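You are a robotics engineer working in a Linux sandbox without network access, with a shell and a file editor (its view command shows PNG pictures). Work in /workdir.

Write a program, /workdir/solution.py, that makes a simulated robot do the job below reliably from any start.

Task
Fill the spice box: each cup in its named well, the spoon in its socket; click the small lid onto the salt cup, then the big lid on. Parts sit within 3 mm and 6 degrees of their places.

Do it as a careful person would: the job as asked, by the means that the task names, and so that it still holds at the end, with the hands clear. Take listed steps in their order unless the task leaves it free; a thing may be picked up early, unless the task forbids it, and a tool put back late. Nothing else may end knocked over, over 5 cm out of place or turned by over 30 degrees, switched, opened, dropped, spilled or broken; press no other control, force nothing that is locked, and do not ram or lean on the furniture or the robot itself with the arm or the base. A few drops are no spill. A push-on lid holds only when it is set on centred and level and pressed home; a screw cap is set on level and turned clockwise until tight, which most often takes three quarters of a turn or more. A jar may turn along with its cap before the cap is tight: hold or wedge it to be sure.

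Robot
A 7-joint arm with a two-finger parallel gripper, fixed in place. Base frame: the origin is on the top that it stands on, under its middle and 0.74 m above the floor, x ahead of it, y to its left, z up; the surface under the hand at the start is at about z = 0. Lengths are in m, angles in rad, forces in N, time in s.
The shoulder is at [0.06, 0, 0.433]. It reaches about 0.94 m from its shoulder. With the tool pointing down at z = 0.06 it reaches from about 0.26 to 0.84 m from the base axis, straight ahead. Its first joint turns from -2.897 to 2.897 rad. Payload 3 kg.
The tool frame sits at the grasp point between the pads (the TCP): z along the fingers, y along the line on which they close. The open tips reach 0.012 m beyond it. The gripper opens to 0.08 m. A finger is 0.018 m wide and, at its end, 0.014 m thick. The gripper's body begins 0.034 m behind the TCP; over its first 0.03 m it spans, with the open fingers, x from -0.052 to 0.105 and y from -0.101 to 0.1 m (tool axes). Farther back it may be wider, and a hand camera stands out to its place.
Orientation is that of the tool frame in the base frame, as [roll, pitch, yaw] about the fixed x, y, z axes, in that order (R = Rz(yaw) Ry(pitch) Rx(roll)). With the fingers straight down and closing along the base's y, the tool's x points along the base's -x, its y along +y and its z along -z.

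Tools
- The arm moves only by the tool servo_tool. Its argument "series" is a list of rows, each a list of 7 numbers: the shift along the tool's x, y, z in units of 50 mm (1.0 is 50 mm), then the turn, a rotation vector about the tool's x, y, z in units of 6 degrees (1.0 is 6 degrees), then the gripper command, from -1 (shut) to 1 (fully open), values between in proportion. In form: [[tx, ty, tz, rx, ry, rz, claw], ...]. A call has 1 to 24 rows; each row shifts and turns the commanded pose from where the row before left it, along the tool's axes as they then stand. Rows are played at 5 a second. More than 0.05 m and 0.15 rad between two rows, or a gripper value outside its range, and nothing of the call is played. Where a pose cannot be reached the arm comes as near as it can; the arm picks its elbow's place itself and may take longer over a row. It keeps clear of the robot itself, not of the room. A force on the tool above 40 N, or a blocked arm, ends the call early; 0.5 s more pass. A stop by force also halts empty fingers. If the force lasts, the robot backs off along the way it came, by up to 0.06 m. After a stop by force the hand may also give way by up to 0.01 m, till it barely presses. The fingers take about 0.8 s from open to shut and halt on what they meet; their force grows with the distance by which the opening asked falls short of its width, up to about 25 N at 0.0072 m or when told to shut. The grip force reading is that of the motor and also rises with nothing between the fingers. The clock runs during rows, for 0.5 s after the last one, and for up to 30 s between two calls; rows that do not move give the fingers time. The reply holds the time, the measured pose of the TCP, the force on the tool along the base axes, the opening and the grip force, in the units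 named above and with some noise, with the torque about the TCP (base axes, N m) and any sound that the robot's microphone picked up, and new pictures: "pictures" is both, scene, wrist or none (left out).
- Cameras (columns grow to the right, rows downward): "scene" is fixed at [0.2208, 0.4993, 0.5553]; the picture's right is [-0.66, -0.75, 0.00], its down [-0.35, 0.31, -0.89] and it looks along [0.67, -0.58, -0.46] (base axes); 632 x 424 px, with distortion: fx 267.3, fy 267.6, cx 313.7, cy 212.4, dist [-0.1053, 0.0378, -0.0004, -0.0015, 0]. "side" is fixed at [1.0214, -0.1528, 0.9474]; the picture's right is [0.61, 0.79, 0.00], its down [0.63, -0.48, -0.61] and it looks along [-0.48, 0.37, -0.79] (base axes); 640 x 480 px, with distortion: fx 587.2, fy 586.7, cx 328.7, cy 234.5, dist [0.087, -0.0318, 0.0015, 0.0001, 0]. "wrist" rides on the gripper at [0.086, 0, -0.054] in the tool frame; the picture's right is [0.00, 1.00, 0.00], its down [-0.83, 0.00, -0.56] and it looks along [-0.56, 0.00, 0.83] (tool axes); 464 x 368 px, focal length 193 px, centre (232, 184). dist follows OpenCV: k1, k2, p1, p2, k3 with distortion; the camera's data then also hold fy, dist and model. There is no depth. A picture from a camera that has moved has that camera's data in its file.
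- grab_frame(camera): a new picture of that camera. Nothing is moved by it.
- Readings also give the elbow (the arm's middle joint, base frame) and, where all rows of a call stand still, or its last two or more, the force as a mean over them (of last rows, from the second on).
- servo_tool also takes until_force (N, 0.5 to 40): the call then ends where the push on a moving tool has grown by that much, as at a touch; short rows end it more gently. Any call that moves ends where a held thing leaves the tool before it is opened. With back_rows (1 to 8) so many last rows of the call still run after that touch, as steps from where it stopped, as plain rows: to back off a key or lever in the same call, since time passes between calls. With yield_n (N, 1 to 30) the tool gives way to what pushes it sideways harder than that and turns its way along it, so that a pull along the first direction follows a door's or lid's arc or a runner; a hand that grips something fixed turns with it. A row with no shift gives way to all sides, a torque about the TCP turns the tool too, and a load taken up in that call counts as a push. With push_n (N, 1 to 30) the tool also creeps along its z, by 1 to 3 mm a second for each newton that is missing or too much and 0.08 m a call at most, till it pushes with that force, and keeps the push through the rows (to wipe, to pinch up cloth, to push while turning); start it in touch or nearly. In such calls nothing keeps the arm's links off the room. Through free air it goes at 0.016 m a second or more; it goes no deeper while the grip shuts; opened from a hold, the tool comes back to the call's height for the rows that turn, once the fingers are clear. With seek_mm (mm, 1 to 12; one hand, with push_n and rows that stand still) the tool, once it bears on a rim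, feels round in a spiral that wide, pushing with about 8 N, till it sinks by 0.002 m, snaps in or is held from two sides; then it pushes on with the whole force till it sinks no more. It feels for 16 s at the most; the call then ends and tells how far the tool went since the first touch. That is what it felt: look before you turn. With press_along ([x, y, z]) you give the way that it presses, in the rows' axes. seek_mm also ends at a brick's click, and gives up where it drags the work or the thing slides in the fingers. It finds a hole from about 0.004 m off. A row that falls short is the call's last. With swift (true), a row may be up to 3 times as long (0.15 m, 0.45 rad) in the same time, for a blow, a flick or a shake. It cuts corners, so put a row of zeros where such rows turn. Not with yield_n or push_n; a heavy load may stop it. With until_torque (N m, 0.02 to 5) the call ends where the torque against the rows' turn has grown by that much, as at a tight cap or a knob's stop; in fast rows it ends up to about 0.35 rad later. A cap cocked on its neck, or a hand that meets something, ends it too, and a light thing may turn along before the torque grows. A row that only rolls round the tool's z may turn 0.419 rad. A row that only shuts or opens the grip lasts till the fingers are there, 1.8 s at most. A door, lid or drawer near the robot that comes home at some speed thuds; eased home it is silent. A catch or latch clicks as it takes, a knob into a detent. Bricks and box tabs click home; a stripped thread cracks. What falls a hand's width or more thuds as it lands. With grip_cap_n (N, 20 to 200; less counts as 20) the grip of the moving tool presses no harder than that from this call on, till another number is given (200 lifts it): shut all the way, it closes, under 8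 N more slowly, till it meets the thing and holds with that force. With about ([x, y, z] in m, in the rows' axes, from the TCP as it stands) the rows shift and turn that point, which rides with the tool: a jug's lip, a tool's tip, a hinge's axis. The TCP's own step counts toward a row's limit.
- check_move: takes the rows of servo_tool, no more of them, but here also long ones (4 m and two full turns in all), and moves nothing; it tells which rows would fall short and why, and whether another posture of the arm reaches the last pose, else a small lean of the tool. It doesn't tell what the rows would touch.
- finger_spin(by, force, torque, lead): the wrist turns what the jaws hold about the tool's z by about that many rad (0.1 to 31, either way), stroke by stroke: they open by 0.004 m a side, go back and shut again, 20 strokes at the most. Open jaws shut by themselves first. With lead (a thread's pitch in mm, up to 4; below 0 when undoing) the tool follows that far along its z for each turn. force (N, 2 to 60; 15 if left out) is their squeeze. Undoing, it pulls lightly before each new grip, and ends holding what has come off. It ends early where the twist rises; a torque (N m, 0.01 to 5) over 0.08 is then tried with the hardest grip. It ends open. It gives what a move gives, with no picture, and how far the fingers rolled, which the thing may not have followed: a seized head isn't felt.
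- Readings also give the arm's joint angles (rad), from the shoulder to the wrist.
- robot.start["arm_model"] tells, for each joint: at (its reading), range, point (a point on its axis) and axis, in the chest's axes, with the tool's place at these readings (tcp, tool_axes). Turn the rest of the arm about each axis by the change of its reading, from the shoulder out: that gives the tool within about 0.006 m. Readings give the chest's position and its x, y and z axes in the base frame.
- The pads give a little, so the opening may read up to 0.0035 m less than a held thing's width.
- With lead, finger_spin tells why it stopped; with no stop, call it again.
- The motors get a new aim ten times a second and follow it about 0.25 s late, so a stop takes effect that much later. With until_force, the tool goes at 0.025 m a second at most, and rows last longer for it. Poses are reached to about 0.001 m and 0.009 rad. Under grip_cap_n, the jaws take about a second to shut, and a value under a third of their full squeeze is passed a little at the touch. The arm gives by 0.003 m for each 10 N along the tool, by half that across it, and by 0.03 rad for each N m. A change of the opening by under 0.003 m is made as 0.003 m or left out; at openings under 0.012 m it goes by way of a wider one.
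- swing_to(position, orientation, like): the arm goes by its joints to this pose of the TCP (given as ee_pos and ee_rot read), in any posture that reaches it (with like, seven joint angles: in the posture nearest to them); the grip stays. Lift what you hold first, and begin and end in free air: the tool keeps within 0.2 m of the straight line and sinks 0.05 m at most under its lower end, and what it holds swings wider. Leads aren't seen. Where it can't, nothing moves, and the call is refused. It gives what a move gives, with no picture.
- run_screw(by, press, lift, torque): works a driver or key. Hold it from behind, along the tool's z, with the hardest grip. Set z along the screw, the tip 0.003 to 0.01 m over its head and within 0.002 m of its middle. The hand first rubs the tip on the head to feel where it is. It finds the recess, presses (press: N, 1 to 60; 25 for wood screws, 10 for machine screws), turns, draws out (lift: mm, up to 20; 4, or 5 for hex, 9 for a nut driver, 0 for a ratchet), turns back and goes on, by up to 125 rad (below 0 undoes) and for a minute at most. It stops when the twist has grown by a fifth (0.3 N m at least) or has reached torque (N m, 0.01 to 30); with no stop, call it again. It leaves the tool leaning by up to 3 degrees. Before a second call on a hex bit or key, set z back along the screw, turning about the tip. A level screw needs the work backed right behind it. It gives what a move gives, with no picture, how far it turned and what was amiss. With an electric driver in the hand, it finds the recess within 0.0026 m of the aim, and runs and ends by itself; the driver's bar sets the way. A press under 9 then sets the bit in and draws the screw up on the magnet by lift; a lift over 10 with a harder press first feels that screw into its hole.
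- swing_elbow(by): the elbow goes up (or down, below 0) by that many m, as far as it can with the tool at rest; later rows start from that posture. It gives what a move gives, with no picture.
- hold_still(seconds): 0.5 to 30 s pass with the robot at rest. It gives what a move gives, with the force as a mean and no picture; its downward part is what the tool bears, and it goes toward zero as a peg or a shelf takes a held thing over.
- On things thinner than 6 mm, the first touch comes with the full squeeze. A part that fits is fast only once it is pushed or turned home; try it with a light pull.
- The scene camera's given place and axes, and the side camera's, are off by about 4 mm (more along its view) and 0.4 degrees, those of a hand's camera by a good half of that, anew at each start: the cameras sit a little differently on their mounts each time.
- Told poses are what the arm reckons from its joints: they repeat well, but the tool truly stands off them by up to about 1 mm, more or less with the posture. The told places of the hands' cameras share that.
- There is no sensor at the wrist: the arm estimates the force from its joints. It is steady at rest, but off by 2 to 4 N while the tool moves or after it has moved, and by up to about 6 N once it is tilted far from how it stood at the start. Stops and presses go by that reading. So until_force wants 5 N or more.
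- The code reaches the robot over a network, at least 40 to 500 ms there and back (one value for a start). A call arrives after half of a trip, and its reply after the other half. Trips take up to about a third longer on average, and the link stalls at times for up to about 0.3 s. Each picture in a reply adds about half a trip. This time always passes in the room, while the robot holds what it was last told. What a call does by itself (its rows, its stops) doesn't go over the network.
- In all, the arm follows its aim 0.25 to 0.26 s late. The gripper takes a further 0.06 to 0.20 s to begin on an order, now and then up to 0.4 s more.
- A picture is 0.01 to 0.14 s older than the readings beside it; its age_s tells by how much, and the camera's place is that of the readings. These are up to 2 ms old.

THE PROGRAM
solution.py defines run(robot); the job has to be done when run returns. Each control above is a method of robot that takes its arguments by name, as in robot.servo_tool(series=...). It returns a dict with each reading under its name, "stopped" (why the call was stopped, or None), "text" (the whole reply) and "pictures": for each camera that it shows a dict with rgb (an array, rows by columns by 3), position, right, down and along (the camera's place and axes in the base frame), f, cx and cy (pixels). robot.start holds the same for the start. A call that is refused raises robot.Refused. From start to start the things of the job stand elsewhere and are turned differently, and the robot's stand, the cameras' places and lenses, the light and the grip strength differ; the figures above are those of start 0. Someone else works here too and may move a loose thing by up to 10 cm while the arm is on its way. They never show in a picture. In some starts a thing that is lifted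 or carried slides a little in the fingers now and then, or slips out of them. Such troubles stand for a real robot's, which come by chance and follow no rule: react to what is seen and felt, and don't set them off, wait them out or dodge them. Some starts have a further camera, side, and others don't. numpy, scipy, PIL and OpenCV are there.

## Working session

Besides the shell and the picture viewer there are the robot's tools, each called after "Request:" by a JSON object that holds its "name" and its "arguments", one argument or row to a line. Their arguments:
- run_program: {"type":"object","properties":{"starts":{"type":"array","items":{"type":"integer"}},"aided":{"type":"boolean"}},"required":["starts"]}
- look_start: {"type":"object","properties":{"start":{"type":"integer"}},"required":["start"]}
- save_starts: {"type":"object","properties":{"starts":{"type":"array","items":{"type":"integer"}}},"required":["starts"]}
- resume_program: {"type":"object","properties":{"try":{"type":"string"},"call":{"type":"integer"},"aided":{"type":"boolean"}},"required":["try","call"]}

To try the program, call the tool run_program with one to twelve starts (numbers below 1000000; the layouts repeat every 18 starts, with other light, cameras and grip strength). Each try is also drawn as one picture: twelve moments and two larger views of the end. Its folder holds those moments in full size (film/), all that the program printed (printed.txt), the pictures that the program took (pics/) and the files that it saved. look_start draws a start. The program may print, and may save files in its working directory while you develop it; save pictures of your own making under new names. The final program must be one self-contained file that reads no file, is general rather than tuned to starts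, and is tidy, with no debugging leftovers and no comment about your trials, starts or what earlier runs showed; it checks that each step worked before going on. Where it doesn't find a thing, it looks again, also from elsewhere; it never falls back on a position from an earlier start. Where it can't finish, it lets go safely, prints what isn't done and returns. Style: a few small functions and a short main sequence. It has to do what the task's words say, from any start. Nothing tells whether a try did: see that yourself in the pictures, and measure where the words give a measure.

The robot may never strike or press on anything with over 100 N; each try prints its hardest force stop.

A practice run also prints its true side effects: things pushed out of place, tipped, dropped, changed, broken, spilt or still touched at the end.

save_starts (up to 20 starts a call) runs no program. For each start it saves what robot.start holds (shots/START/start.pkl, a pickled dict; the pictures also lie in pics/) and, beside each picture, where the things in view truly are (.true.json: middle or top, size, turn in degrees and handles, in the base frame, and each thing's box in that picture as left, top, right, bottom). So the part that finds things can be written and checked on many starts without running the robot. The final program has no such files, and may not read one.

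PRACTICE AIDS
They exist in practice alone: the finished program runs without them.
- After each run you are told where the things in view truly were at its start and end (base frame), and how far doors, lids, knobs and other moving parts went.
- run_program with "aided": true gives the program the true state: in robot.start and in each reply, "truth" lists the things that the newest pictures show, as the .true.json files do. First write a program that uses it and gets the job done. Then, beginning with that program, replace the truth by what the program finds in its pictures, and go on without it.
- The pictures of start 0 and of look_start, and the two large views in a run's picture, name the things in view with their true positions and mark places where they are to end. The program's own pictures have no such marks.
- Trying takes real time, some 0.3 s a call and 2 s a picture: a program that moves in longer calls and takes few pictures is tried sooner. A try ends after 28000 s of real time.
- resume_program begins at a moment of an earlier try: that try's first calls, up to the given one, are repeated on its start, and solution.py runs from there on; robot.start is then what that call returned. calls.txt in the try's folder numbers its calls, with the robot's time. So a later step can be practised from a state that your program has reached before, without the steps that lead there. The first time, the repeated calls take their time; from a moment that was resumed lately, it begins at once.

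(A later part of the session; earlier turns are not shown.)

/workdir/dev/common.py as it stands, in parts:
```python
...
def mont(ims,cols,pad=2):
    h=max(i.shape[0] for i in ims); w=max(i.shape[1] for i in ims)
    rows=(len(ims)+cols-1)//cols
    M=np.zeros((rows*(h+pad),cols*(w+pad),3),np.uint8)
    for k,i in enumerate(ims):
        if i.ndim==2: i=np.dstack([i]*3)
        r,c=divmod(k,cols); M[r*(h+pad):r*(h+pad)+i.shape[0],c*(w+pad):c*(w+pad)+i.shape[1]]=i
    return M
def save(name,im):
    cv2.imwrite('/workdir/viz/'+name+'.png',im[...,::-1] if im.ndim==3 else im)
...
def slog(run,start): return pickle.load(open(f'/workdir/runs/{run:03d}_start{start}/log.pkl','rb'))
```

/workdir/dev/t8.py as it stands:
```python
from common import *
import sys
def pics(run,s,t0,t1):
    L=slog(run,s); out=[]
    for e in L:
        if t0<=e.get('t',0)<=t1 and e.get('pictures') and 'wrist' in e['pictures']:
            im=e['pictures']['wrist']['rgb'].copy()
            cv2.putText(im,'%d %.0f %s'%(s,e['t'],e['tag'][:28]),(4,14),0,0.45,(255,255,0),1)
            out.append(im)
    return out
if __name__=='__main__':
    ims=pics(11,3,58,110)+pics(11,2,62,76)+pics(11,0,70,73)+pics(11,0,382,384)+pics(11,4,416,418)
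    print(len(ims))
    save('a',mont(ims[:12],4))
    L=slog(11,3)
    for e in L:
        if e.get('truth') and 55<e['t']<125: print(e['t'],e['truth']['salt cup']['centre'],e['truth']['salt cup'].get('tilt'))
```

View /workdir/viz/a.png

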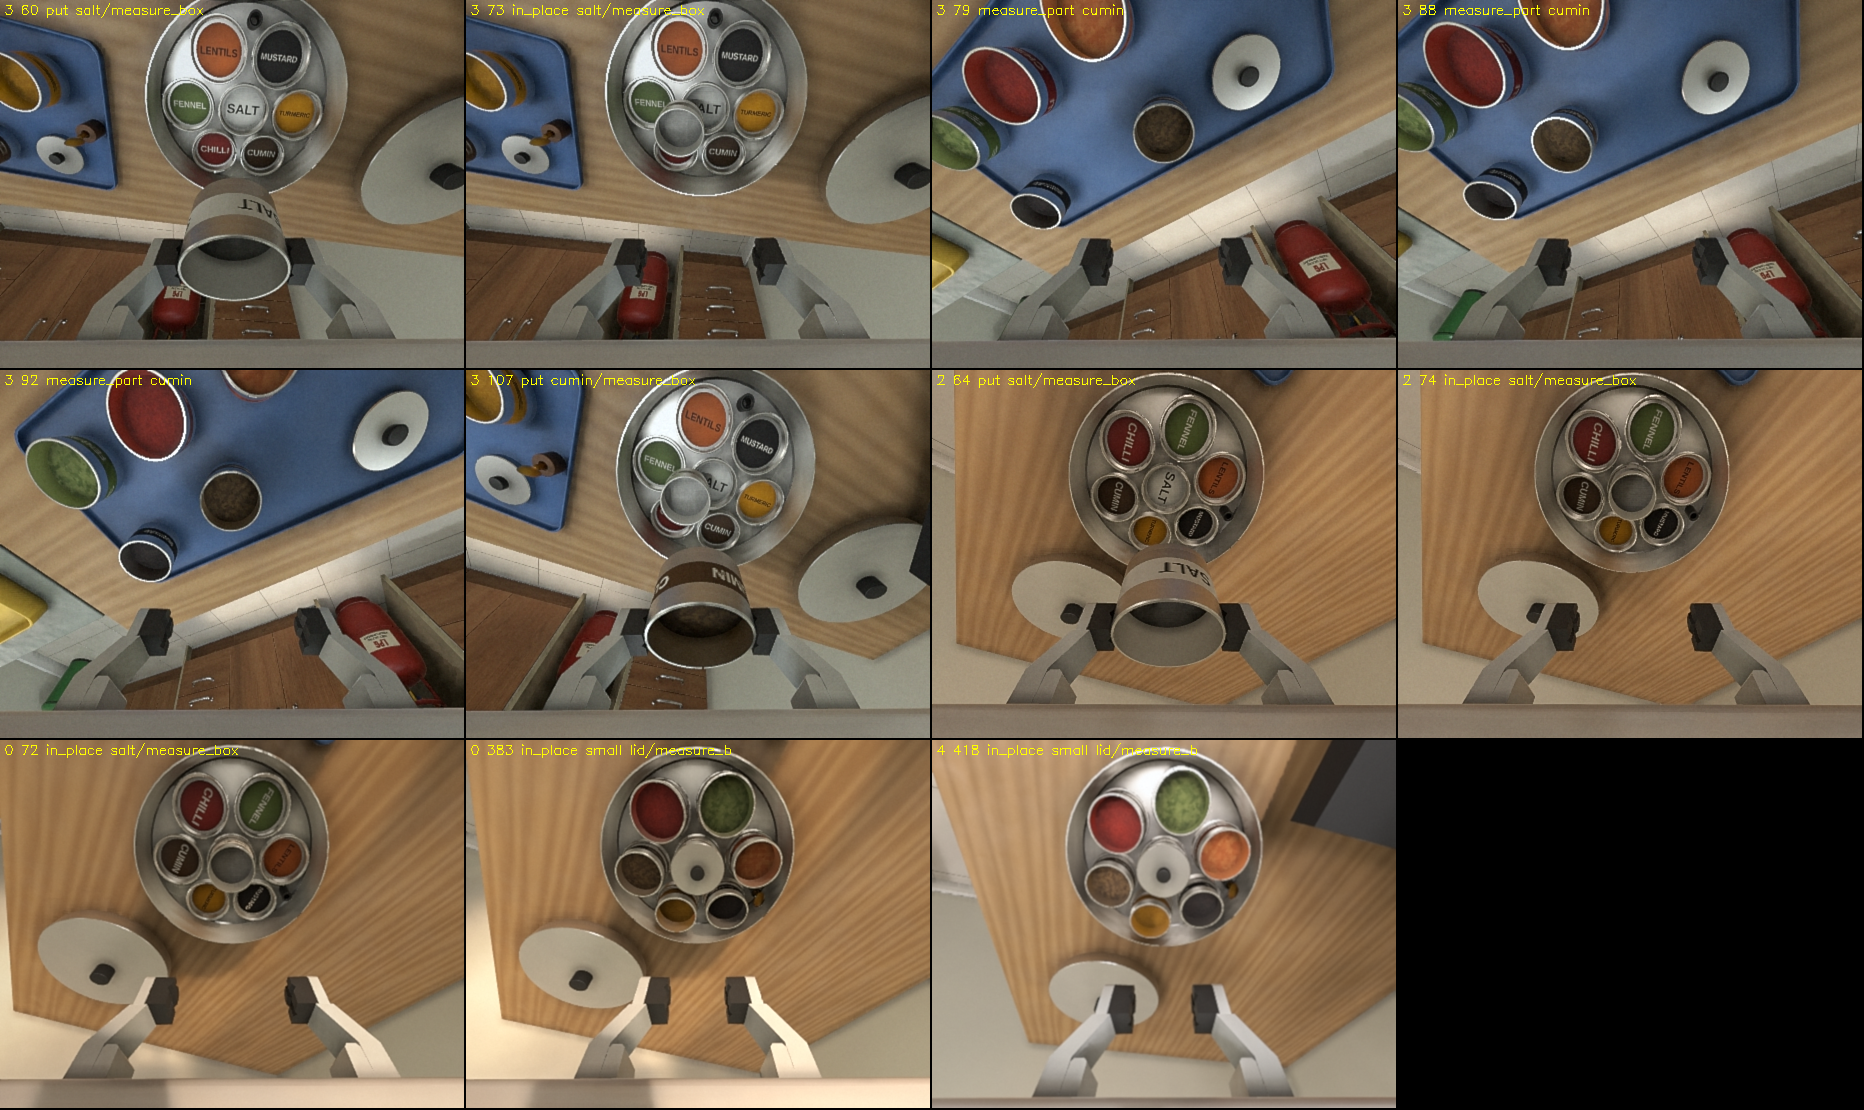

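```bash
cd /workdir/dev; python3 - <<'E'
from common import *
L=slog(11,3)
last=None
for e in L:
    if e.get('truth') and 't' in e:
        c=e['truth']['salt cup']['centre']
        if c!=last: print(e['t'],e['tag'],c,e['truth']['salt cup'].get('tilt'), e['truth']['spice box']['centre'])
        last=c
print(L[-1].get('truth') or [e for e in L if e.get('truth')][-1]['truth'].keys())
T=[e for e in L if e.get('truth')][-1]['truth']
for k,v in T.items(): print(k,v['centre'],v.get('tilt'))
E
sed -n 70,112p ../runs/011_start3/dbg.txt | cut -c1-180
```

```text
0.0  [0.705, -0.188, 0.026] 0 [0.35, 0.04, 0.027]
60.2 put salt/measure_box  [0.376, 0.054, 0.188] 0 [0.35, 0.04, 0.027]
73.0 in_place salt/measure_box  [0.384, 0.03, 0.04] 0 [0.353, 0.036, 0.027]
166.1 in_place lentils/measure_box  [0.384, 0.029, 0.04] 0 [0.353, 0.035, 0.027]
253.1 in_place chilli/measure_box  [0.352, 0.035, 0.028] 0 [0.353, 0.035, 0.027]
398.5 in_place spoon/measure_box  [0.352, 0.036, 0.028] 0 [0.353, 0.035, 0.027]
433.5 in_place small lid/measure_box  [0.352, 0.035, 0.028] 0 [0.353, 0.035, 0.027]
476.2 in_place big lid [0.352, 0.036, 0.028] 0 [0.352, 0.036, 0.027]
dict_keys(['spice box', 'salt cup', 'turmeric cup', 'mustard cup', 'lentils cup', 'fennel cup', 'chilli cup', 'cumin cup', 'spice spoon', 'small lid', 'big lid', 'blue tray'])
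spice box [0.352, 0.036, 0.027] 0
salt cup [0.352, 0.036, 0.028] 0
turmeric cup [0.302, 0.08, 0.028] 0
mustard cup [0.289, 0.014, 0.028] 0
lentils cup [0.34, -0.03, 0.028] 0
fennel cup [0.403, -0.007, 0.028] 0
chilli cup [0.415, 0.058, 0.028] 0
cumin cup [0.365, 0.101, 0.028] 0
spice spoon [0.296, -0.029, 0.034] 0
small lid [0.352, 0.036, 0.053] 0
big lid [0.352, 0.036, 0.068] 0
blue tray [0.631, -0.176, 0.014] 0
 294.9 PART fennel [ 0.6881 -0.3149  0.0474] err [-0.9  1.1] 
 304.8   pick ok [ 0.6881 -0.3149  0.0449] h+46 t+0 r0.703 -> [ 0.4023 -0.0082  0.047 ] h-39 t+0 r0.342 off [-1.8  0.   1.9] q [-0.7  1.   0.3  1.5 -0.4  0.7 -0.6]
 310.6   box [0.3521 0.0349] 19.36 err [-0.9 -0.1]
 310.6   held [-0.4  0.1  0.8]
 315.4     probe 7 free [ 0.6 -0.2 -0.3] F [0.2, 0.5, -0.2]
 317.7     probe 7 touch [0.8 0.  5.4] F [0.2, 0.3, 1.6]
 317.7   seat ok
 323.8   box [0.3521 0.0348] 19.36 err [-0.9 -0.2]
 323.8   in_place ok [0.403, -0.008, 0.028] 0
 329.9 PART mustard [ 0.7606 -0.2512  0.0474] err [-0.4  0.8] 
 339.6   pick ok [ 0.7606 -0.2512  0.047 ] h+89 t-20 r0.744 -> [0.2892 0.0127 0.0491] h+16 t-20 r0.230 off [-1.6  0.   0.7] q [-0.5  1.2  0.3  1.1 -0.8  1.  -1.1]
 345.4   box [0.352  0.0353] 19.34 err [-1.   0.3]
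 345.4   held [-1.4  0.1 -0.6]
 350.1     probe 7 free [ 0.2 -0.2 -1.1] F [0.6, 0.7, 1.5]
 352.3     probe 7 touch [ 0.  -0.4  5. ] F [0.5, -0.1, 1.9]
 352.3   seat ok
 359.1   box [0.3521 0.0351] 19.48 err [-0.9  0.1]
 359.1   in_place ok [0.289, 0.013, 0.028] 0
 366.2 PART spoon [ 0.5219 -0.0523  0.028 ] err [-1.1  1.7] yaw 117
 377.9   pick ok [ 0.5219 -0.0523  0.0521] h+124 t-20 r0.465 -> [ 0.2965 -0.03    0.0691] h-33 t-20 r0.238 off [ -0.5   0.  -24.9] q [-0.4  0.6  0.2  2.4 -1.6  0.4 -0.7]
 385.9   box [0.3523 0.0354] 19.56 err [-0.7  0.4]
 390.2     probe 7 free [-0.4 -0.5  0.1] F [0.0, 0.0, 2.5]
 392.1     probe 7 free [ 1.1 -1.   0.6] F [1.6, -0.7, 0.5]
 392.1   seat ok
 398.5   box [0.3519 0.0351] 19.41 err [-1.1  0.1]
 398.5   in_place ok [0.296, -0.029, 0.034] 0
 403.5 PART small lid [ 0.597  -0.0528  0.014 ] err [-1.   1.2] 
 413.9   pick ok [ 0.597  -0.0528  0.028 ] h+45 t+0 r0.540 -> [0.3519 0.0351 0.066 ] h+43 t+0 r0.294 off [ -0.3   0.  -14.1] q [-0.6  0.7  0.4  2.1 -0.7  0.4 -0.3]
 418.3   box [0.352  0.0351] 19.43 err [-1.   0.1]
 418.3   held [  0.9   0.1 -16.7]
 422.8     probe 7 free [-0.  -0.5  0. ] F [0.3, 0.0, -1.5]
 425.1   heard snap
 425.1     probe 7 touch [0.1 0.3 4.2] F [-1.0, 0.3, -1.0]
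 426.8     probe 24 touch [ 0.4  0.5 13.8] F [1.2, 0.0, 2.9]
 426.8   seat ok
 433.5   box [0.352  0.0353] 19.32 err [-1.   0.3]
 433.5   in_place ok [0.352, 0.035, 0.053] 0
 437.9   box [0.3519 0.0355] 19.46 err [-1.1  0.5]
 445.0 PART big lid [0.1642 0.271  0.02  ] err [-0.8 -0. ] 
 456.3   pick ok [0.1642 0.271  0.0445] h+175 t+15 r0.290 -> [0.3519 0.0355 0.0886] h+93 t+15 r0.294 off [ -0.    0.  -24.5] q [ 0.4  0.6  0.6  2.5 -0.8  0.5 -2.5]
 466.2     probe 7 free [-0.5  0.4 -0.2] F [0.5, -0.8, -0.2]
 468.2   heard snap
 468.2     probe 7 touch [-0.4 -0.1 10.6] F [-1.2, -0.1, -3.6]
```

View /workdir/runs/011_start3/film.png

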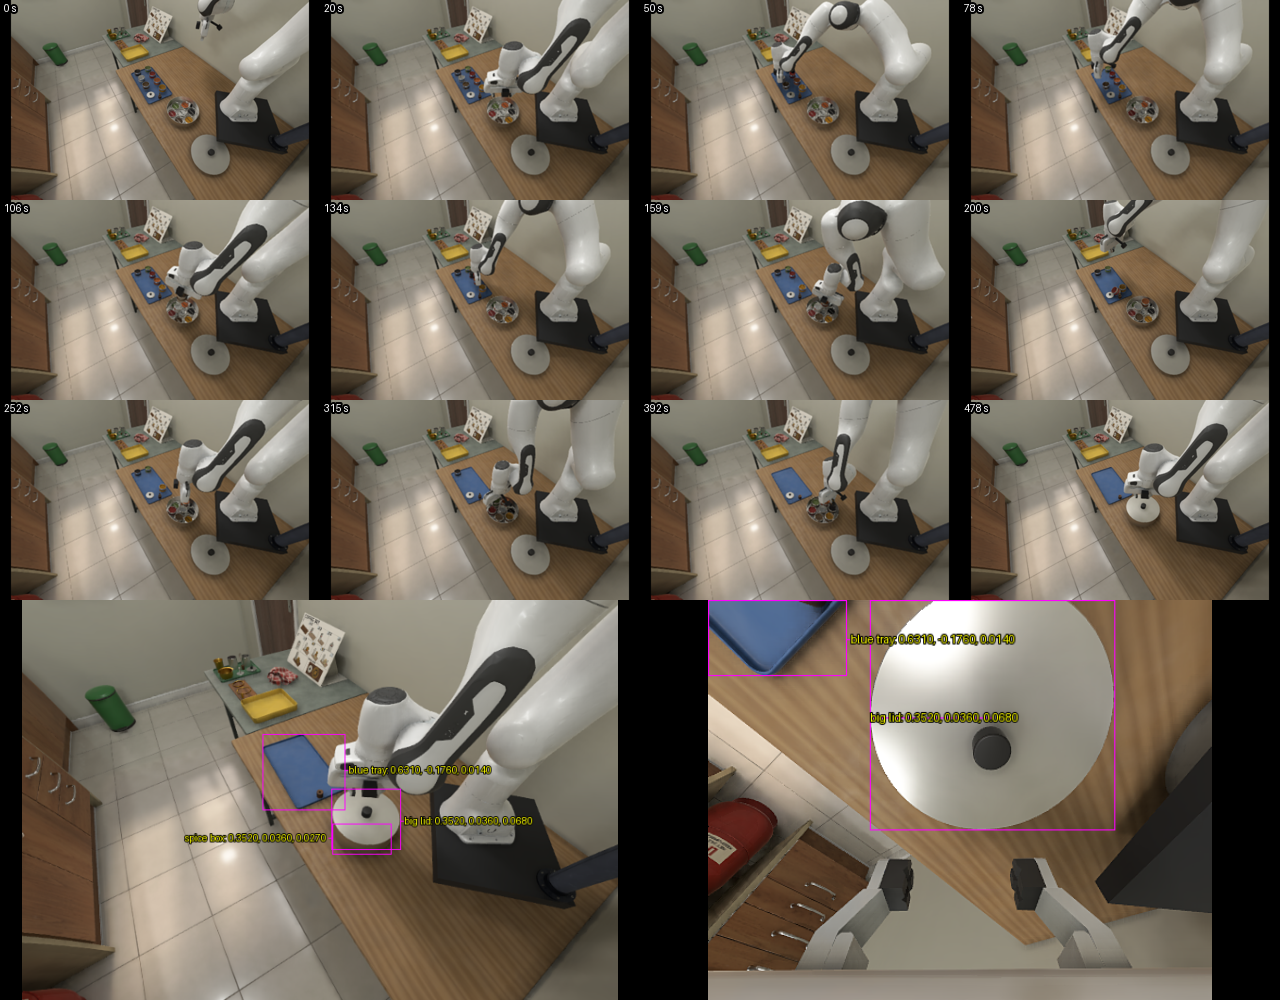

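```bash
cd /workdir/dev; sed -n 70,84p ../runs/011_start4/dbg.txt | cut -c1-180; python3 - <<'E'
from common import *
from scipy.spatial.transform import Rotation as R
for s in (4,10,3,0,12):
    L=slog(11,s); print('== ',s)
    for e in L:
        if e.get('truth') and e.get('held') and e['tag'].startswith('put') and e['held'] not in ('spoon',):
            n=e['held']; tn=n+' cup' if 'lid' not in n else n
            t=e['truth'][tn]; h=e['pose'][3]
            d=np.array(t['centre'])-e['ee_pos']; d=R.from_euler('z',-h).apply(d)*1000
            b=(np.array(e['truth']['spice box']['centre'][:2])-e['where']['box'][:2]); b=R.from_euler('z',-h).apply([*b,0])*1000
            print('%6.1f'%e['t'],n.ljust(10),'true-tcp',d.round(1),'tilt',t.get('tilt'),'box true-est',b[:2].round(1),'=> rel',(d[:2]-b[:2]).round(1),'pick off',(e['offset']*1000).round(1),'tool tilt %.0f'%np.degrees(e['pose'][4]))
E
```

```text
 233.9   resync [ 0.3047 -0.1186  0.1472] h-1 t-10 r0.272
 235.4 PART chilli [ 0.2667 -0.099   0.0474] err [0.7 1. ] 
 243.1   pick ok [ 0.2667 -0.099   0.046 ] h-2 t-10 r0.229 -> [0.2993 0.2576 0.048 ] h+90 t-10 r0.352 off [-0.2  0.   1.4] q [-2.2 -0.7  2.3  2.8  1.6  0.6 -1. ]
 250.4   box [0.2429 0.2932] 27.37 err [-0.1  1.2]
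 250.4   held [-2.1 -0.2  1.8]
 254.7     probe 7 free [ 1.6 -0.6  0.4] F [0.0, 0.5, 2.5]
 256.6     probe 7 touch [ 1.6 -0.8  6.7] F [-0.7, -1.3, 3.6]
 256.6   seat ok
 261.4   box [0.2436 0.2937] 27.09 err [0.6 1.7]
 261.4   in_place ok [0.299, 0.256, 0.028] 0
 267.8 PART fennel [ 0.2591 -0.1843  0.0474] err [1.1 0.7] 
 275.9   pick ok [ 0.2591 -0.1843  0.0449] h+45 t+0 r0.271 -> [0.2402 0.2271 0.047 ] h+16 t+0 r0.290 off [0.1 0.  3.8] q [-2.4 -0.8  2.2  2.8  1.9  0.7 -2. ]
 281.8   box [0.2431 0.2931] 27.48 err [0.1 1.1]
 281.8   held [-1.  -0.1  3.7]
 285.8     probe 7 free [ 0.6 -0.7 -0.4] F [-0.1, -0.9, 2.4]
==  4
  51.5 salt       true-tcp [ -2.   -0.6 -18.3] tilt 0 box true-est [-1.6 -0. ] => rel [-0.4 -0.6] pick off [-0.   0.   2.5] tool tilt 0
  84.3 mustard    true-tcp [ -2.5   0.2 -20.1] tilt 0 box true-est [-1.4  0.7] => rel [-1.  -0.5] pick off [-0.9  0.   1.5] tool tilt 0
 113.6 cumin      true-tcp [ -1.4  -0.8 -19.3] tilt 0 box true-est [-0.4 -1.5] => rel [-1.   0.7] pick off [-0.5  0.   2.6] tool tilt 0
 145.7 chilli     true-tcp [ -2.1  -0.2 -19.9] tilt 0 box true-est [-1.6  1. ] => rel [-0.5 -1.2] pick off [-0.5  0.   1.4] tool tilt -10
 183.3 chilli     true-tcp [  0.2   0.3 -18.8] tilt 9 box true-est [-0.5  0.9] => rel [ 0.6 -0.6] pick off [-2.1 -0.5  1.7] tool tilt -10
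 250.4 chilli     true-tcp [ -1.8   0.  -19.9] tilt 0 box true-est [-0.9  1.2] => rel [-0.8 -1.2] pick off [-0.2  0.   1.4] tool tilt -10
 281.8 fennel     true-tcp [ -0.9  -1.  -18.2] tilt 0 box true-est [-1.8 -0.2] => rel [ 1.  -0.9] pick off [0.1 0.  3.8] tool tilt 0
 311.0 turmeric   true-tcp [ -1.3  -0.8 -18.6] tilt 0 box true-est [-1.1  0. ] => rel [-0.1 -0.8] pick off [0.6 0.  2.2] tool tilt -10
 340.6 lentils    true-tcp [ -0.3  -1.  -20.5] tilt 1 box true-est [-0.8 -0.9] => rel [ 0.5 -0.1] pick off [0.  0.  1.1] tool tilt -20
 407.0 small lid  true-tcp [ -1.4  -0.2 -13.1] tilt 0 box true-est [-1.4 -0.4] => rel [0.  0.2] pick off [  0.5   0.  -13.7] tool tilt 0
==  10
  85.5 salt       true-tcp [ -2.6  -0.4 -20.4] tilt 0 box true-est [ 0.2 -0.8] => rel [-2.9  0.4] pick off [-0.8  0.   2.1] tool tilt 0
 118.9 turmeric   true-tcp [ -1.4  -0.4 -19.6] tilt 0 box true-est [-3.5 -1.2] => rel [2.1 0.7] pick off [0.8 0.  2.5] tool tilt 0
 156.8 mustard    true-tcp [ -3.9   2.  -20.2] tilt 0 box true-est [-2.7  2.6] => rel [-1.2 -0.5] pick off [-1.2  0.   2.5] tool tilt 0
 192.5 lentils    true-tcp [ -0.2  -2.8 -19.7] tilt 0 box true-est [-0.8 -4.2] => rel [0.6 1.4] pick off [0.3 0.  2.5] tool tilt 0
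 227.3 cumin      true-tcp [ -0.4  -2.9 -19.4] tilt 1 box true-est [ 0.8 -4.1] => rel [-1.2  1.2] pick off [-0.9  0.   2.3] tool tilt 0
 263.4 chilli     true-tcp [ -2.2   0.6 -21.1] tilt 0 box true-est [-4.1  1.2] => rel [ 1.8 -0.6] pick off [0.  0.  1.8] tool tilt -10
 315.9 fennel     true-tcp [ -2.8  -1.6 -21.3] tilt 0 box true-est [-2.6 -2.7] => rel [-0.2  1.2] pick off [-0.4  0.   1.1] tool tilt -15
 383.3 small lid  true-tcp [ -2.8  -0.7 -20.9] tilt 0 box true-est [-4.1 -1.7] => rel [1.4 0.9] pick off [ -0.8   0.  -13.8] tool tilt 0
 428.8 small lid  true-tcp [ -3.   -1.  -19.5] tilt 3 box true-est [-3.9 -1.6] => rel [0.9 0.6] pick off [ -1.5   0.  -12.7] tool tilt 0
==  3
  60.2 salt       true-tcp [  0.3  -0.2 -17.7] tilt 0 box true-est [ 1.1 -0.7] => rel [-0.9  0.5] pick off [0.3 0.  4.2] tool tilt 0
 107.1 cumin      true-tcp [ -0.2  -0.3 -18.2] tilt 0 box true-est [ 0.5 -0.3] => rel [-0.7  0. ] pick off [-0.3  0.   3. ] tool tilt 0
 141.8 lentils    true-tcp [  0.2  -0.6 -19.8] tilt 0 box true-est [ 0.4 -0.6] => rel [-0.2  0. ] pick off [-0.6  0.   1.8] tool tilt 0
 189.6 chilli     true-tcp [ 158.  -147.9 -169.5] tilt 39 box true-est [ 0.7 -0.1] => rel [ 157.3 -147.8] pick off [-1.3  0.   2.3] tool tilt 0
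 239.5 chilli     true-tcp [-4.   0.2 -8.3] tilt 38 box true-est [ 0.8 -0.3] => rel [-4.9  0.4] pick off [-0.5  0.   1.8] tool tilt 0
 274.1 turmeric   true-tcp [ -1.2   0.  -19.9] tilt 0 box true-est [-0.7 -0.3] => rel [-0.5  0.3] pick off [-0.3  0.   1.6] tool tilt 10
 310.6 fennel     true-tcp [ -1.5   0.5 -19.7] tilt 0 box true-est [1.1 0.7] => rel [-2.6 -0.2] pick off [-1.8  0.   1.9] tool tilt 0
 345.4 mustard    true-tcp [ -0.7  -0.5 -21. ] tilt 0 box true-est [ 0.9 -0.1] => rel [-1.6 -0.4] pick off [-1.6  0.   0.7] tool tilt -20
 418.3 small lid  true-tcp [  0.3  -0.4 -13.6] tilt 0 box true-est [ 0.7 -0.9] => rel [-0.4  0.5] pick off [ -0.3   0.  -14.1] tool tilt 0
 464.4 big lid    true-tcp [  1.   -0.3 -24.6] tilt 0 box true-est [-0.7 -1. ] => rel [1.7 0.8] pick off [ -0.    0.  -24.5] tool tilt 15
==  0
  59.3 salt       true-tcp [  0.   -0.2 -17.8] tilt 0 box true-est [-0.3 -0.4] => rel [0.3 0.2] pick off [-0.1  0.   4.2] tool tilt 0
  86.8 salt       true-tcp [ -0.4  -0.5 -16.7] tilt 0 box true-est [-0.5 -0.5] => rel [0.1 0. ] pick off [0.1 0.  3.2] tool tilt 0
 123.0 mustard    true-tcp [ -1.    0.  -19.4] tilt 0 box true-est [-0.1 -0.2] => rel [-0.9  0.2] pick off [-0.3  0.   2.4] tool tilt 0
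 168.8 turmeric   true-tcp [ -0.3  -0.1 -19.3] tilt 0 box true-est [-0.1  0.2] => rel [-0.2 -0.3] pick off [0.3 0.  2.5] tool tilt 0
 200.8 lentils    true-tcp [ -0.4  -0.  -18.6] tilt 0 box true-est [-0.2  0. ] => rel [-0.2 -0.1] pick off [0.2 0.  2.6] tool tilt 0
 234.1 cumin      true-tcp [ -0.2  -0.4 -18.5] tilt 0 box true-est [0.4 0.1] => rel [-0.5 -0.5] pick off [0.5 0.  2.6] tool tilt 0
 267.8 chilli     true-tcp [ -0.3  -0.4 -18.7] tilt 0 box true-est [0.5 0.1] => rel [-0.9 -0.5] pick off [0.2 0.  3. ] tool tilt -5
 306.8 fennel     true-tcp [ -0.6   0.1 -20.4] tilt 0 box true-est [-0.1  0.1] => rel [-0.5  0. ] pick off [-0.5  0.   0.9] tool tilt -20
 370.8 small lid  true-tcp [ -0.7  -0.1 -12.2] tilt 0 box true-est [-0.3  0.1] => rel [-0.4 -0.2] pick off [  0.7   0.  -13.4] tool tilt 0
==  12
  54.6 salt       true-tcp [  0.4  -0.2 -17.4] tilt 0 box true-est [0.4 0.2] => rel [-0.  -0.4] pick off [-0.3  0.   3.5] tool tilt 0
  86.6 chilli     true-tcp [ -0.4   0.3 -19.7] tilt 0 box true-est [ 0.2 -0.1] => rel [-0.6  0.4] pick off [-0.5  0.   2.2] tool tilt 0
 117.4 lentils    true-tcp [ -0.1  -0.1 -19.9] tilt 0 box true-est [ 0.4 -0.2] => rel [-0.5  0.1] pick off [-0.2  0.   1.8] tool tilt 0
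 164.2 cumin      true-tcp [  0.5   0.2 -19.5] tilt 0 box true-est [ 0.1 -0.4] => rel [0.3 0.6] pick off [-0.1  0.   2.5] tool tilt 0
 197.2 turmeric   true-tcp [ -0.7  -0.6 -19.5] tilt 0 box true-est [-0.4 -0.2] => rel [-0.3 -0.4] pick off [-0.1  0.   1.8] tool tilt 0
 232.3 fennel     true-tcp [ -0.   -0.1 -20. ] tilt 0 box true-est [0.1 0.8] => rel [-0.1 -0.9] pick off [-0.5  0.   1.3] tool tilt 10
 267.6 mustard    true-tcp [  0.5  -0.  -21.7] tilt 0 box true-est [0.5 0.1] => rel [-0.  -0.2] pick off [ 0.2  0.  -0.2] tool tilt -30
 332.8 small lid  true-tcp [ -0.3  -0.4 -12.6] tilt 0 box true-est [ 0.4 -0. ] => rel [-0.8 -0.4] pick off [ -0.5   0.  -12.8] tool tilt 0
 372.8 big lid    true-tcp [ -0.8  -0.2 -18. ] tilt 0 box true-est [0.4 0.1] => rel [-1.3 -0.2] pick off [ -1.2   0.  -22.8] tool tilt 0
```

```bash
cd /workdir/dev; python3 - <<'E'
from common import *
from t8 import pics
ims=pics(11,4,130,262)
print(len(ims))
save('a',mont(ims[:8],4))
E
```

```text
6
```

View /workdir/viz/a.png

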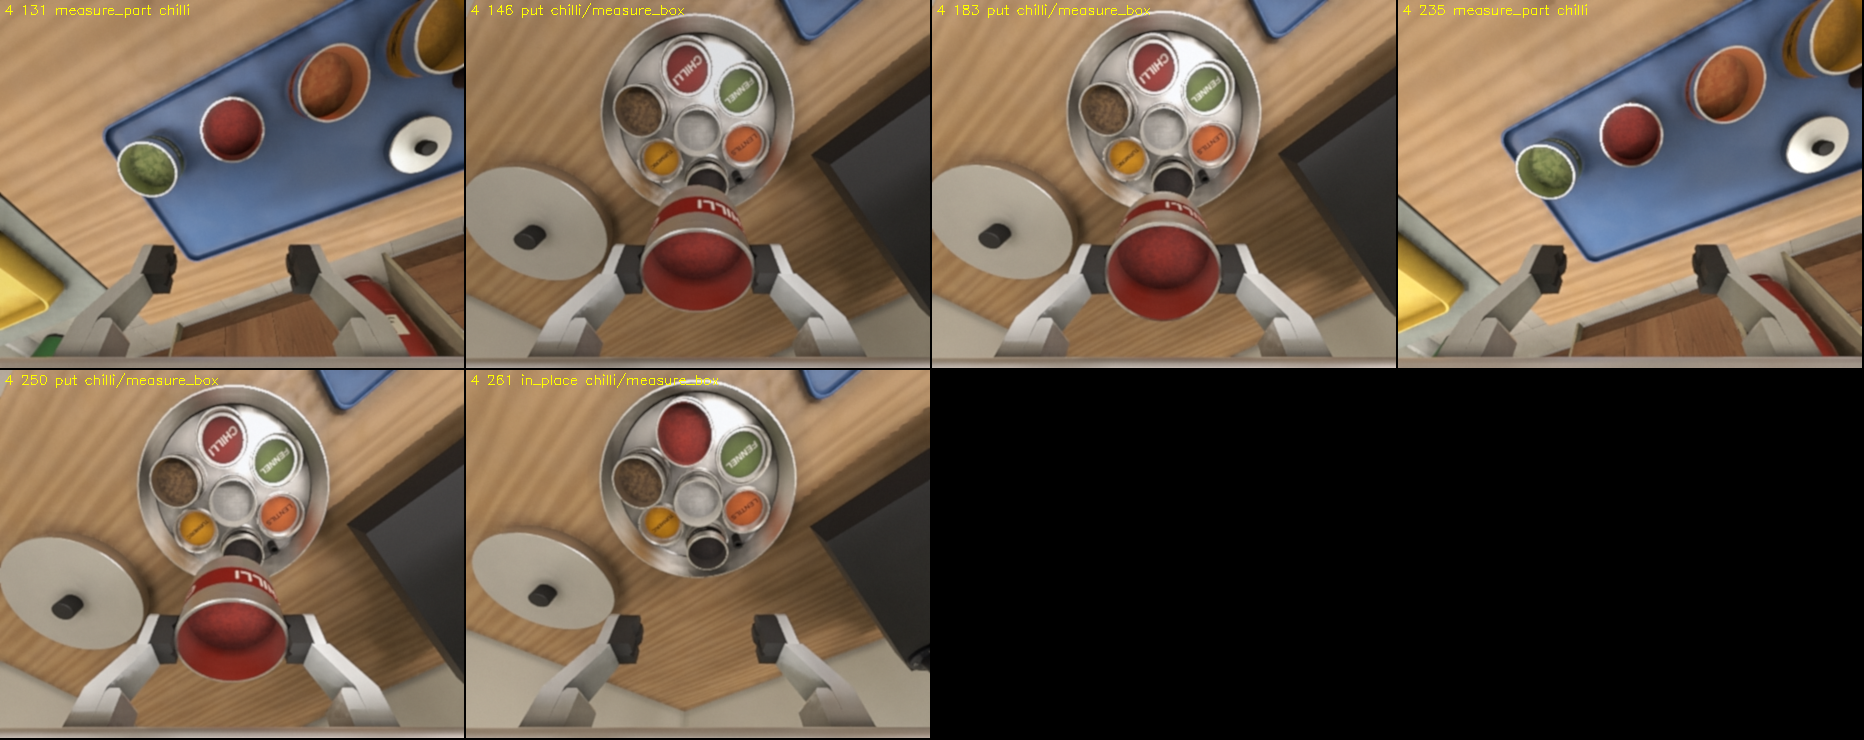

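```bash
cd /workdir/dev; python3 - <<'E'
from common import *
ims=[]
for r,s in ((11,0),(11,10),(11,3),(11,12),(11,4),(10,7)):
    L=slog(r,s)
    for e in L:
        if e.get('pictures') and e.get('held') in ('small lid','big lid','spoon') and 'wrist' in e['pictures']:
            im=e['pictures']['wrist']['rgb'].copy()
            cv2.putText(im,'%d %.0f %s'%(s,e['t'],e['tag'][:28]),(4,14),0,0.45,(255,255,0),1); ims.append((e['held'],im))
sel=[i for h,i in ims if h=='small lid'][:7]+[i for h,i in ims if h=='big lid'][:3]+[i for h,i in ims if h=='spoon'][:2]
save('a',mont(sel,4))
E
```

```text
(no output)
```

View /workdir/viz/a.png

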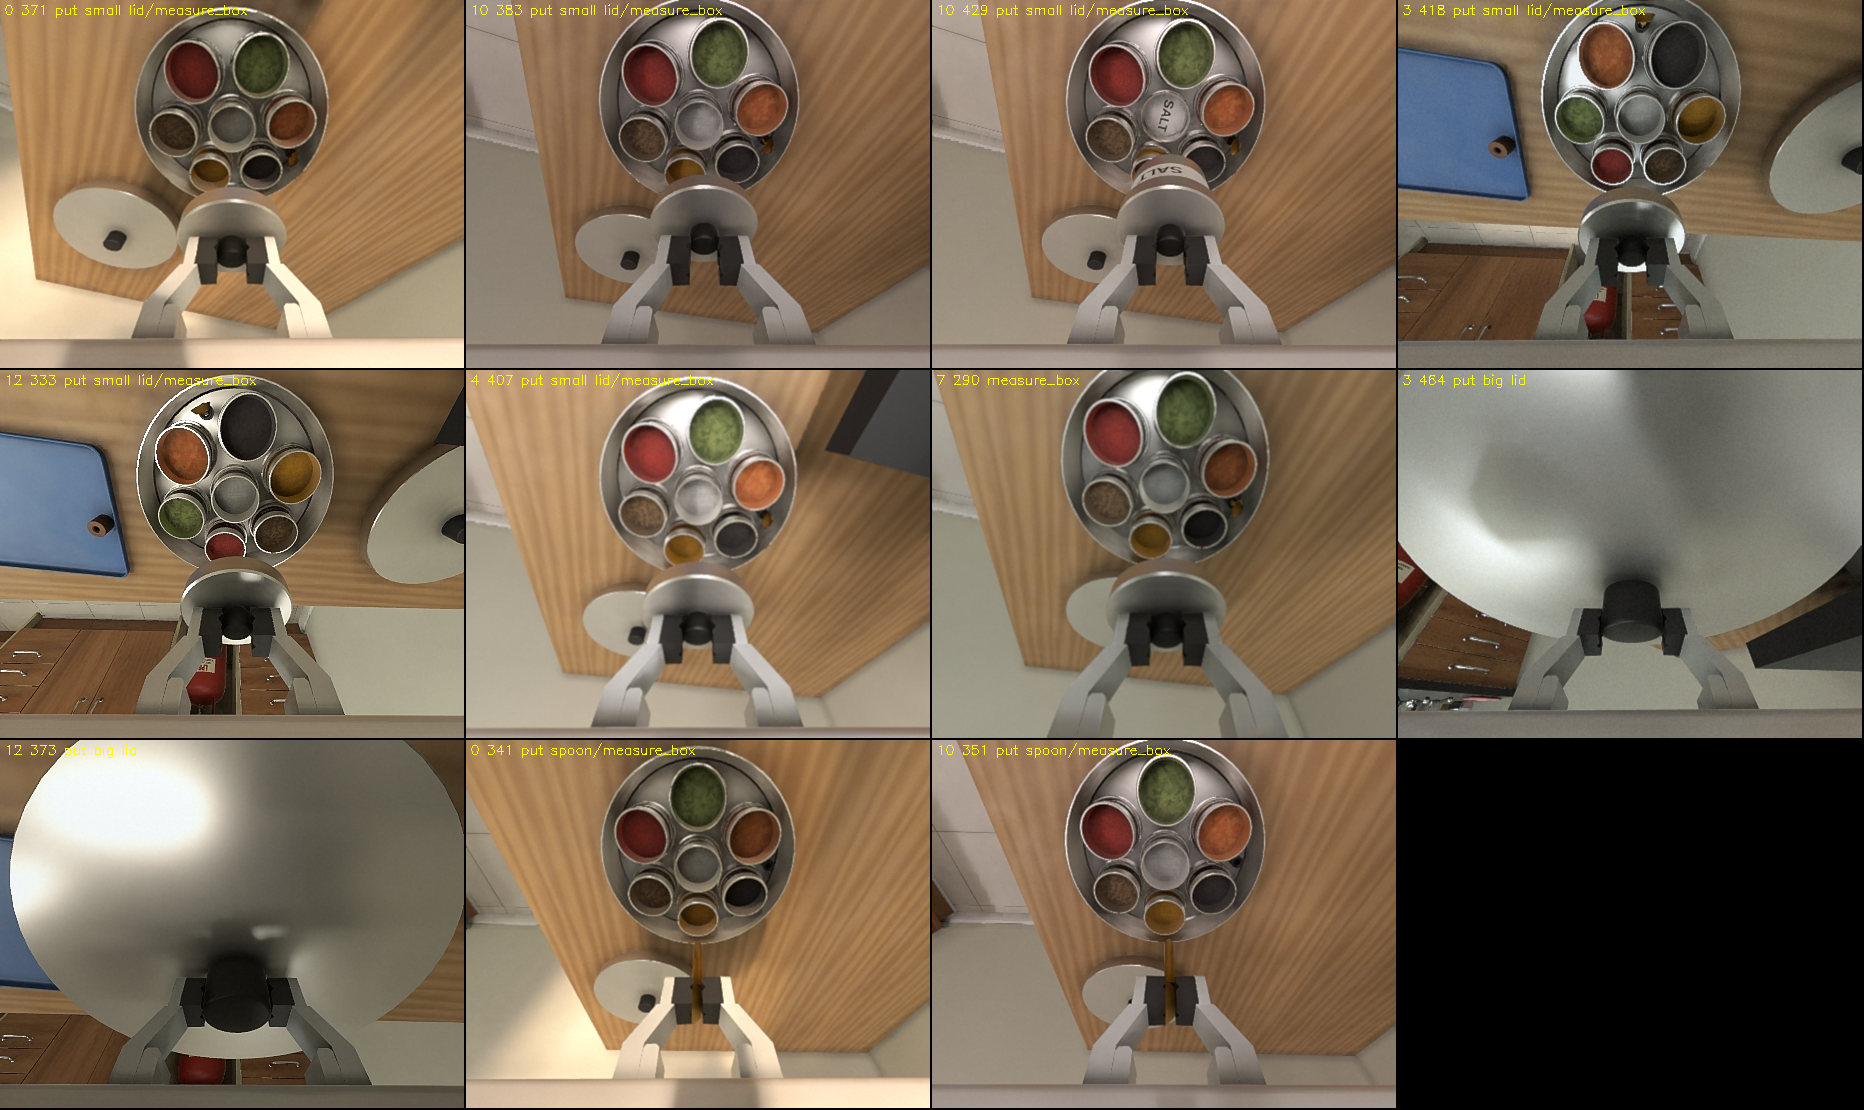

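```bash
cd /workdir/dev; python3 - <<'E'
from common import *
for s in (10,4,2):
  L=slog(11,s); print('==',s)
  for i,e in enumerate(L):
    if e.get('truth') and 'where' in e and ('measure_box' in e['tag'] or e['tag'].startswith('survey')) and 'wrist' in e['pictures']:
        nxt=[x for x in L[i+1:] if 'where' in x][:1]
        if nxt: print('%6.1f'%e['t'],e['tag'][:26].ljust(26),'true',e['truth']['spice box']['centre'][:2],'est',nxt[0]['where']['box'][:2],'h %4.0f t %3.0f'%tuple(np.degrees(e['pose'][3:])),np.round(e['joint angles'],1))
E
```

```text
== 10
   7.2 survey                     true [0.557, 0.141] est [0.5577 0.1479] h  -69 t   0 [ 0.2  0.3  0.1  2.3 -0.1  0.5  1.5]
  10.1 survey                     true [0.557, 0.141] est [0.5577 0.1479] h  -69 t   0 [ 0.2  0.3  0.1  2.3 -0.   0.5  1.5]
  13.4 survey                     true [0.557, 0.141] est [0.5577 0.1479] h  -69 t   0 [ 0.2  0.5  0.   2.3 -0.1  0.4  1.5]
  18.8 survey                     true [0.557, 0.141] est [0.5577 0.1479] h   16 t   0 [-0.1  0.4  0.4  2.3 -0.3  0.5  0.2]
  24.3 survey                     true [0.557, 0.141] est [0.5577 0.1479] h  111 t   0 [-0.4  0.4  0.7  2.3 -0.5  0.6 -1.3]
  27.6 survey                     true [0.557, 0.141] est [0.5577 0.1479] h  111 t   0 [-0.2  0.6  0.5  2.3 -0.7  0.5 -1.1]
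  33.0 survey                     true [0.557, 0.141] est [0.5562 0.1412] h  196 t   0 [-0.8  0.5  1.   2.3 -0.8  0.7 -2.6]
  44.2 survey                     true [0.557, 0.141] est [0.5562 0.1412] h  -13 t   0 [-1.2 -0.7  0.9  2.9  0.8  0.9 -0.7]
  50.1 survey /search big lid     true [0.557, 0.141] est [0.5562 0.1412] h   16 t   0 [-1.6 -0.5  1.9  2.3  0.7  0.8 -0.5]
  85.5 put salt/measure_box       true [0.557, 0.141] est [0.5572 0.1439] h   61 t   0 [-1.7 -0.7  2.1  2.3  0.9  0.8 -1.4]
  98.8 in_place salt/measure_box  true [0.556, 0.141] est [0.557  0.1446] h   61 t   0 [-1.8 -0.7  2.1  2.2  0.9  0.8 -1.4]
 118.9 put turmeric/measure_box   true [0.556, 0.141] est [0.5573 0.1444] h   56 t   0 [-1.7 -0.7  2.1  2.2  0.9  0.8 -1.3]
 132.6 in_place turmeric/measure_ true [0.556, 0.141] est [0.5571 0.1446] h   56 t   0 [-1.8 -0.7  2.1  2.2  0.9  0.8 -1.3]
 156.8 put mustard/measure_box    true [0.556, 0.141] est [0.5571 0.1451] h  116 t   0 [-1.6 -0.8  2.   2.3  1.   0.8 -2.4]
 171.1 in_place mustard/measure_b true [0.556, 0.141] est [0.5571 0.1451] h  116 t   0 [-1.6 -0.8  2.   2.3  1.   0.8 -2.4]
 192.5 put lentils/measure_box    true [0.556, 0.141] est [0.5568 0.1449] h   -4 t   0 [-1.6 -0.9  1.9  2.2  1.2  1.  -0.4]
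 206.4 in_place lentils/measure_b true [0.556, 0.141] est [0.5568 0.1451] h   -4 t   0 [-1.6 -0.9  1.9  2.2  1.2  1.  -0.4]
 227.3 put cumin/measure_box      true [0.556, 0.141] est [0.5568 0.1451] h  -23 t   0 [-1.6 -0.9  1.9  2.2  1.2  1.  -0.1]
 241.6 in_place cumin/measure_box true [0.556, 0.141] est [0.5567 0.1452] h  -23 t   0 [-1.6 -0.9  1.9  2.2  1.2  1.  -0.1]
 263.4 put chilli/measure_box     true [0.556, 0.141] est [0.5564 0.1449] h   97 t -10 [-1.6 -0.8  2.   2.2  0.8  0.8 -1.8]
 290.4 in_place chilli/measure_bo true [0.556, 0.142] est [0.5558 0.1457] h   97 t   0 [-1.7 -0.6  2.1  2.3  0.9  0.7 -2. ]
 315.9 put fennel/measure_box     true [0.556, 0.142] est [0.5556 0.1453] h   46 t -15 [-1.8 -0.9  2.1  1.9  0.8  1.1 -0.9]
 329.7 in_place fennel/measure_bo true [0.556, 0.142] est [0.5556 0.1461] h   46 t   0 [-1.7 -0.7  2.   2.2  1.   0.8 -1.2]
 350.8 put spoon/measure_box      true [0.556, 0.142] est [0.5556 0.1462] h   46 t   0 [-1.7 -0.7  2.   2.2  1.   0.8 -1.2]
 363.1 in_place spoon/measure_box true [0.555, 0.142] est [0.5555 0.1464] h   46 t   0 [-1.7 -0.7  2.   2.2  1.   0.8 -1.1]
 383.3 put small lid/measure_box  true [0.555, 0.142] est [0.5555 0.1462] h   61 t   0 [-1.7 -0.7  2.   2.2  0.9  0.8 -1.4]
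== 4
   5.3 survey                     true [0.244, 0.29] est [0.2434 0.2932] h  -27 t   0 [ 0.5 -0.1  0.5  2.9  0.1  0.3  1.3]
   7.6 survey                     true [0.244, 0.29] est [0.2434 0.2932] h  -27 t   0 [ 0.6  0.3  0.2  2.8 -0.6  0.1  1.8]
  12.1 survey                     true [0.244, 0.29] est [0.2434 0.2932] h   58 t   0 [ 0.2 -0.1  0.9  2.9  0.1  0.3 -0.1]
  16.6 survey                     true [0.244, 0.29] est [0.2434 0.2932] h  153 t   0 [ 0.4 -0.1  0.7  2.9  0.2  0.3 -1.7]
  18.9 survey                     true [0.244, 0.29] est [0.2434 0.2932] h  153 t   0 [ 0.7  0.3  0.3  2.8 -0.8  0.1 -1. ]
  23.3 survey                     true [0.244, 0.29] est [0.2436 0.2915] h  238 t   0 [ 0.1 -0.2  1.   2.9  0.4  0.3 -3.4]
  34.1 survey                     true [0.244, 0.29] est [0.2436 0.2915] h  -16 t   0 [-1.2 -0.7  0.9  2.9  0.8  0.9 -0.7]
  51.5 put salt/measure_box       true [0.244, 0.29] est [0.2437 0.2916] h  102 t   0 [-0.3 -0.3  1.5  2.8  0.8  0.4 -1.3]
  64.4 in_place salt/measure_box  true [0.244, 0.291] est [0.2435 0.2925] h  102 t   0 [-0.3 -0.4  1.6  2.8  0.9  0.5 -1.3]
  84.3 put mustard/measure_box    true [0.244, 0.291] est [0.2436 0.2927] h  132 t   0 [-0.3 -0.4  1.5  2.8  0.9  0.5 -1.9]
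  95.6 in_place mustard/measure_b true [0.244, 0.291] est [0.2434 0.2924] h  132 t   0 [-0.3 -0.3  1.5  2.8  0.8  0.4 -1.8]
 113.6 put cumin/measure_box      true [0.244, 0.291] est [0.2434 0.2928] h   37 t   0 [-0.4 -0.4  1.6  2.8  0.9  0.5 -0.3]
 125.0 in_place cumin/measure_box true [0.244, 0.291] est [0.2435 0.2928] h   37 t   0 [-0.4 -0.3  1.6  2.8  0.8  0.5 -0.2]
 145.7 put chilli/measure_box     true [0.244, 0.291] est [0.2432 0.293 ] h  137 t -10 [-0.3 -0.3  1.6  2.8  0.3  0.4 -1.4]
 183.3 put chilli/measure_box     true [0.243, 0.292] est [0.2432 0.2936] h  137 t -10 [-1.   0.   2.2  2.8 -0.4  0.4 -0.9]
 250.4 put chilli/measure_box     true [0.243, 0.292] est [0.2429 0.2932] h  137 t -10 [-0.3 -0.3  1.6  2.8  0.3  0.4 -1.4]
 261.4 in_place chilli/measure_bo true [0.243, 0.292] est [0.2436 0.2937] h  137 t   0 [-1.4  0.1  2.4  2.9 -0.2  0.3 -1.2]
 281.8 put fennel/measure_box     true [0.243, 0.292] est [0.2431 0.2931] h   67 t   0 [-0.4 -0.4  1.6  2.8  1.   0.5 -0.8]
 295.4 in_place fennel/measure_bo true [0.243, 0.292] est [0.2431 0.2931] h   67 t   0 [-0.4 -0.4  1.6  2.8  0.9  0.5 -0.8]
 311.0 put turmeric/measure_box   true [0.243, 0.292] est [0.243  0.2936] h   87 t -10 [-0.6 -0.4  1.8  2.7  0.5  0.6 -0.8]
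 324.0 in_place turmeric/measure_ true [0.243, 0.292] est [0.2433 0.2932] h   87 t   0 [-0.3 -0.2  1.5  2.8  0.6  0.4 -0.9]
 340.6 put lentils/measure_box    true [0.243, 0.292] est [0.2432 0.2933] h   27 t -20 [-1.  -0.6  1.9  2.4  0.8  1.  -0.2]
 361.2 in_place lentils/measure_b true [0.244, 0.292] est [0.2432 0.2933] h   27 t   0 [-0.4 -0.4  1.6  2.8  1.   0.6 -0.2]
 381.1 put spoon/measure_box      true [0.244, 0.292] est [0.2434 0.2932] h   88 t  -5 [-0.5 -0.4  1.7  2.7  0.8  0.6 -1. ]
 390.7 in_place spoon/measure_box true [0.244, 0.292] est [0.2433 0.2933] h   88 t   0 [-0.3 -0.2  1.5  2.8  0.7  0.4 -1. ]
 407.0 put small lid/measure_box  true [0.244, 0.292] est [0.2435 0.2932] h  103 t   0 [-0.3 -0.2  1.5  2.8  0.6  0.4 -1.2]
 417.6 in_place small lid/measure true [0.244, 0.292] est [0.2436 0.293 ] h  103 t   0 [-0.3 -0.4  1.6  2.8  0.8  0.5 -1.3]
== 2
   7.4 survey                     true [0.531, 0.302] est [0.527  0.3075] h  -52 t   0 [ 0.3  0.4  0.2  2.2 -0.2  0.6  1.6]
  10.4 survey                     true [0.531, 0.302] est [0.527  0.3075] h  -52 t   0 [ 0.3  0.6  0.2  2.1 -0.2  0.4  1.6]
  15.5 survey                     true [0.531, 0.302] est [0.527  0.3075] h   33 t   0 [ 0.   0.5  0.5  2.1 -0.4  0.6  0.3]
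  20.6 survey                     true [0.531, 0.302] est [0.527  0.3075] h  128 t   0 [-0.3  0.6  0.9  2.2 -0.7  0.7 -1.2]
  23.7 survey                     true [0.531, 0.302] est [0.527  0.3075] h  128 t   0 [-0.1  0.7  0.7  2.1 -0.9  0.6 -1. ]
  28.7 survey                     true [0.531, 0.302] est [0.5297 0.3041] h  213 t   0 [-0.5  0.7  1.1  2.2 -0.9  0.8 -2.5]
  39.1 survey                     true [0.531, 0.302] est [0.5297 0.3041] h   16 t   0 [-2.4  0.7  2.3  2.9 -0.7  0.8  0.3]
  42.4 survey /search fennel      true [0.531, 0.302] est [0.5297 0.3041] h    6 t   0 [-2.3  0.5  2.2  2.9 -0.7  0.6  0.5]
  63.5 put salt/measure_box       true [0.531, 0.302] est [0.5296 0.3041] h   76 t   0 [-0.3  0.6  0.9  2.1 -0.7  0.7 -0.3]
  74.0 in_place salt/measure_box  true [0.531, 0.302] est [0.5296 0.3042] h   76 t   0 [-0.3  0.6  0.9  2.1 -0.7  0.7 -0.3]
```

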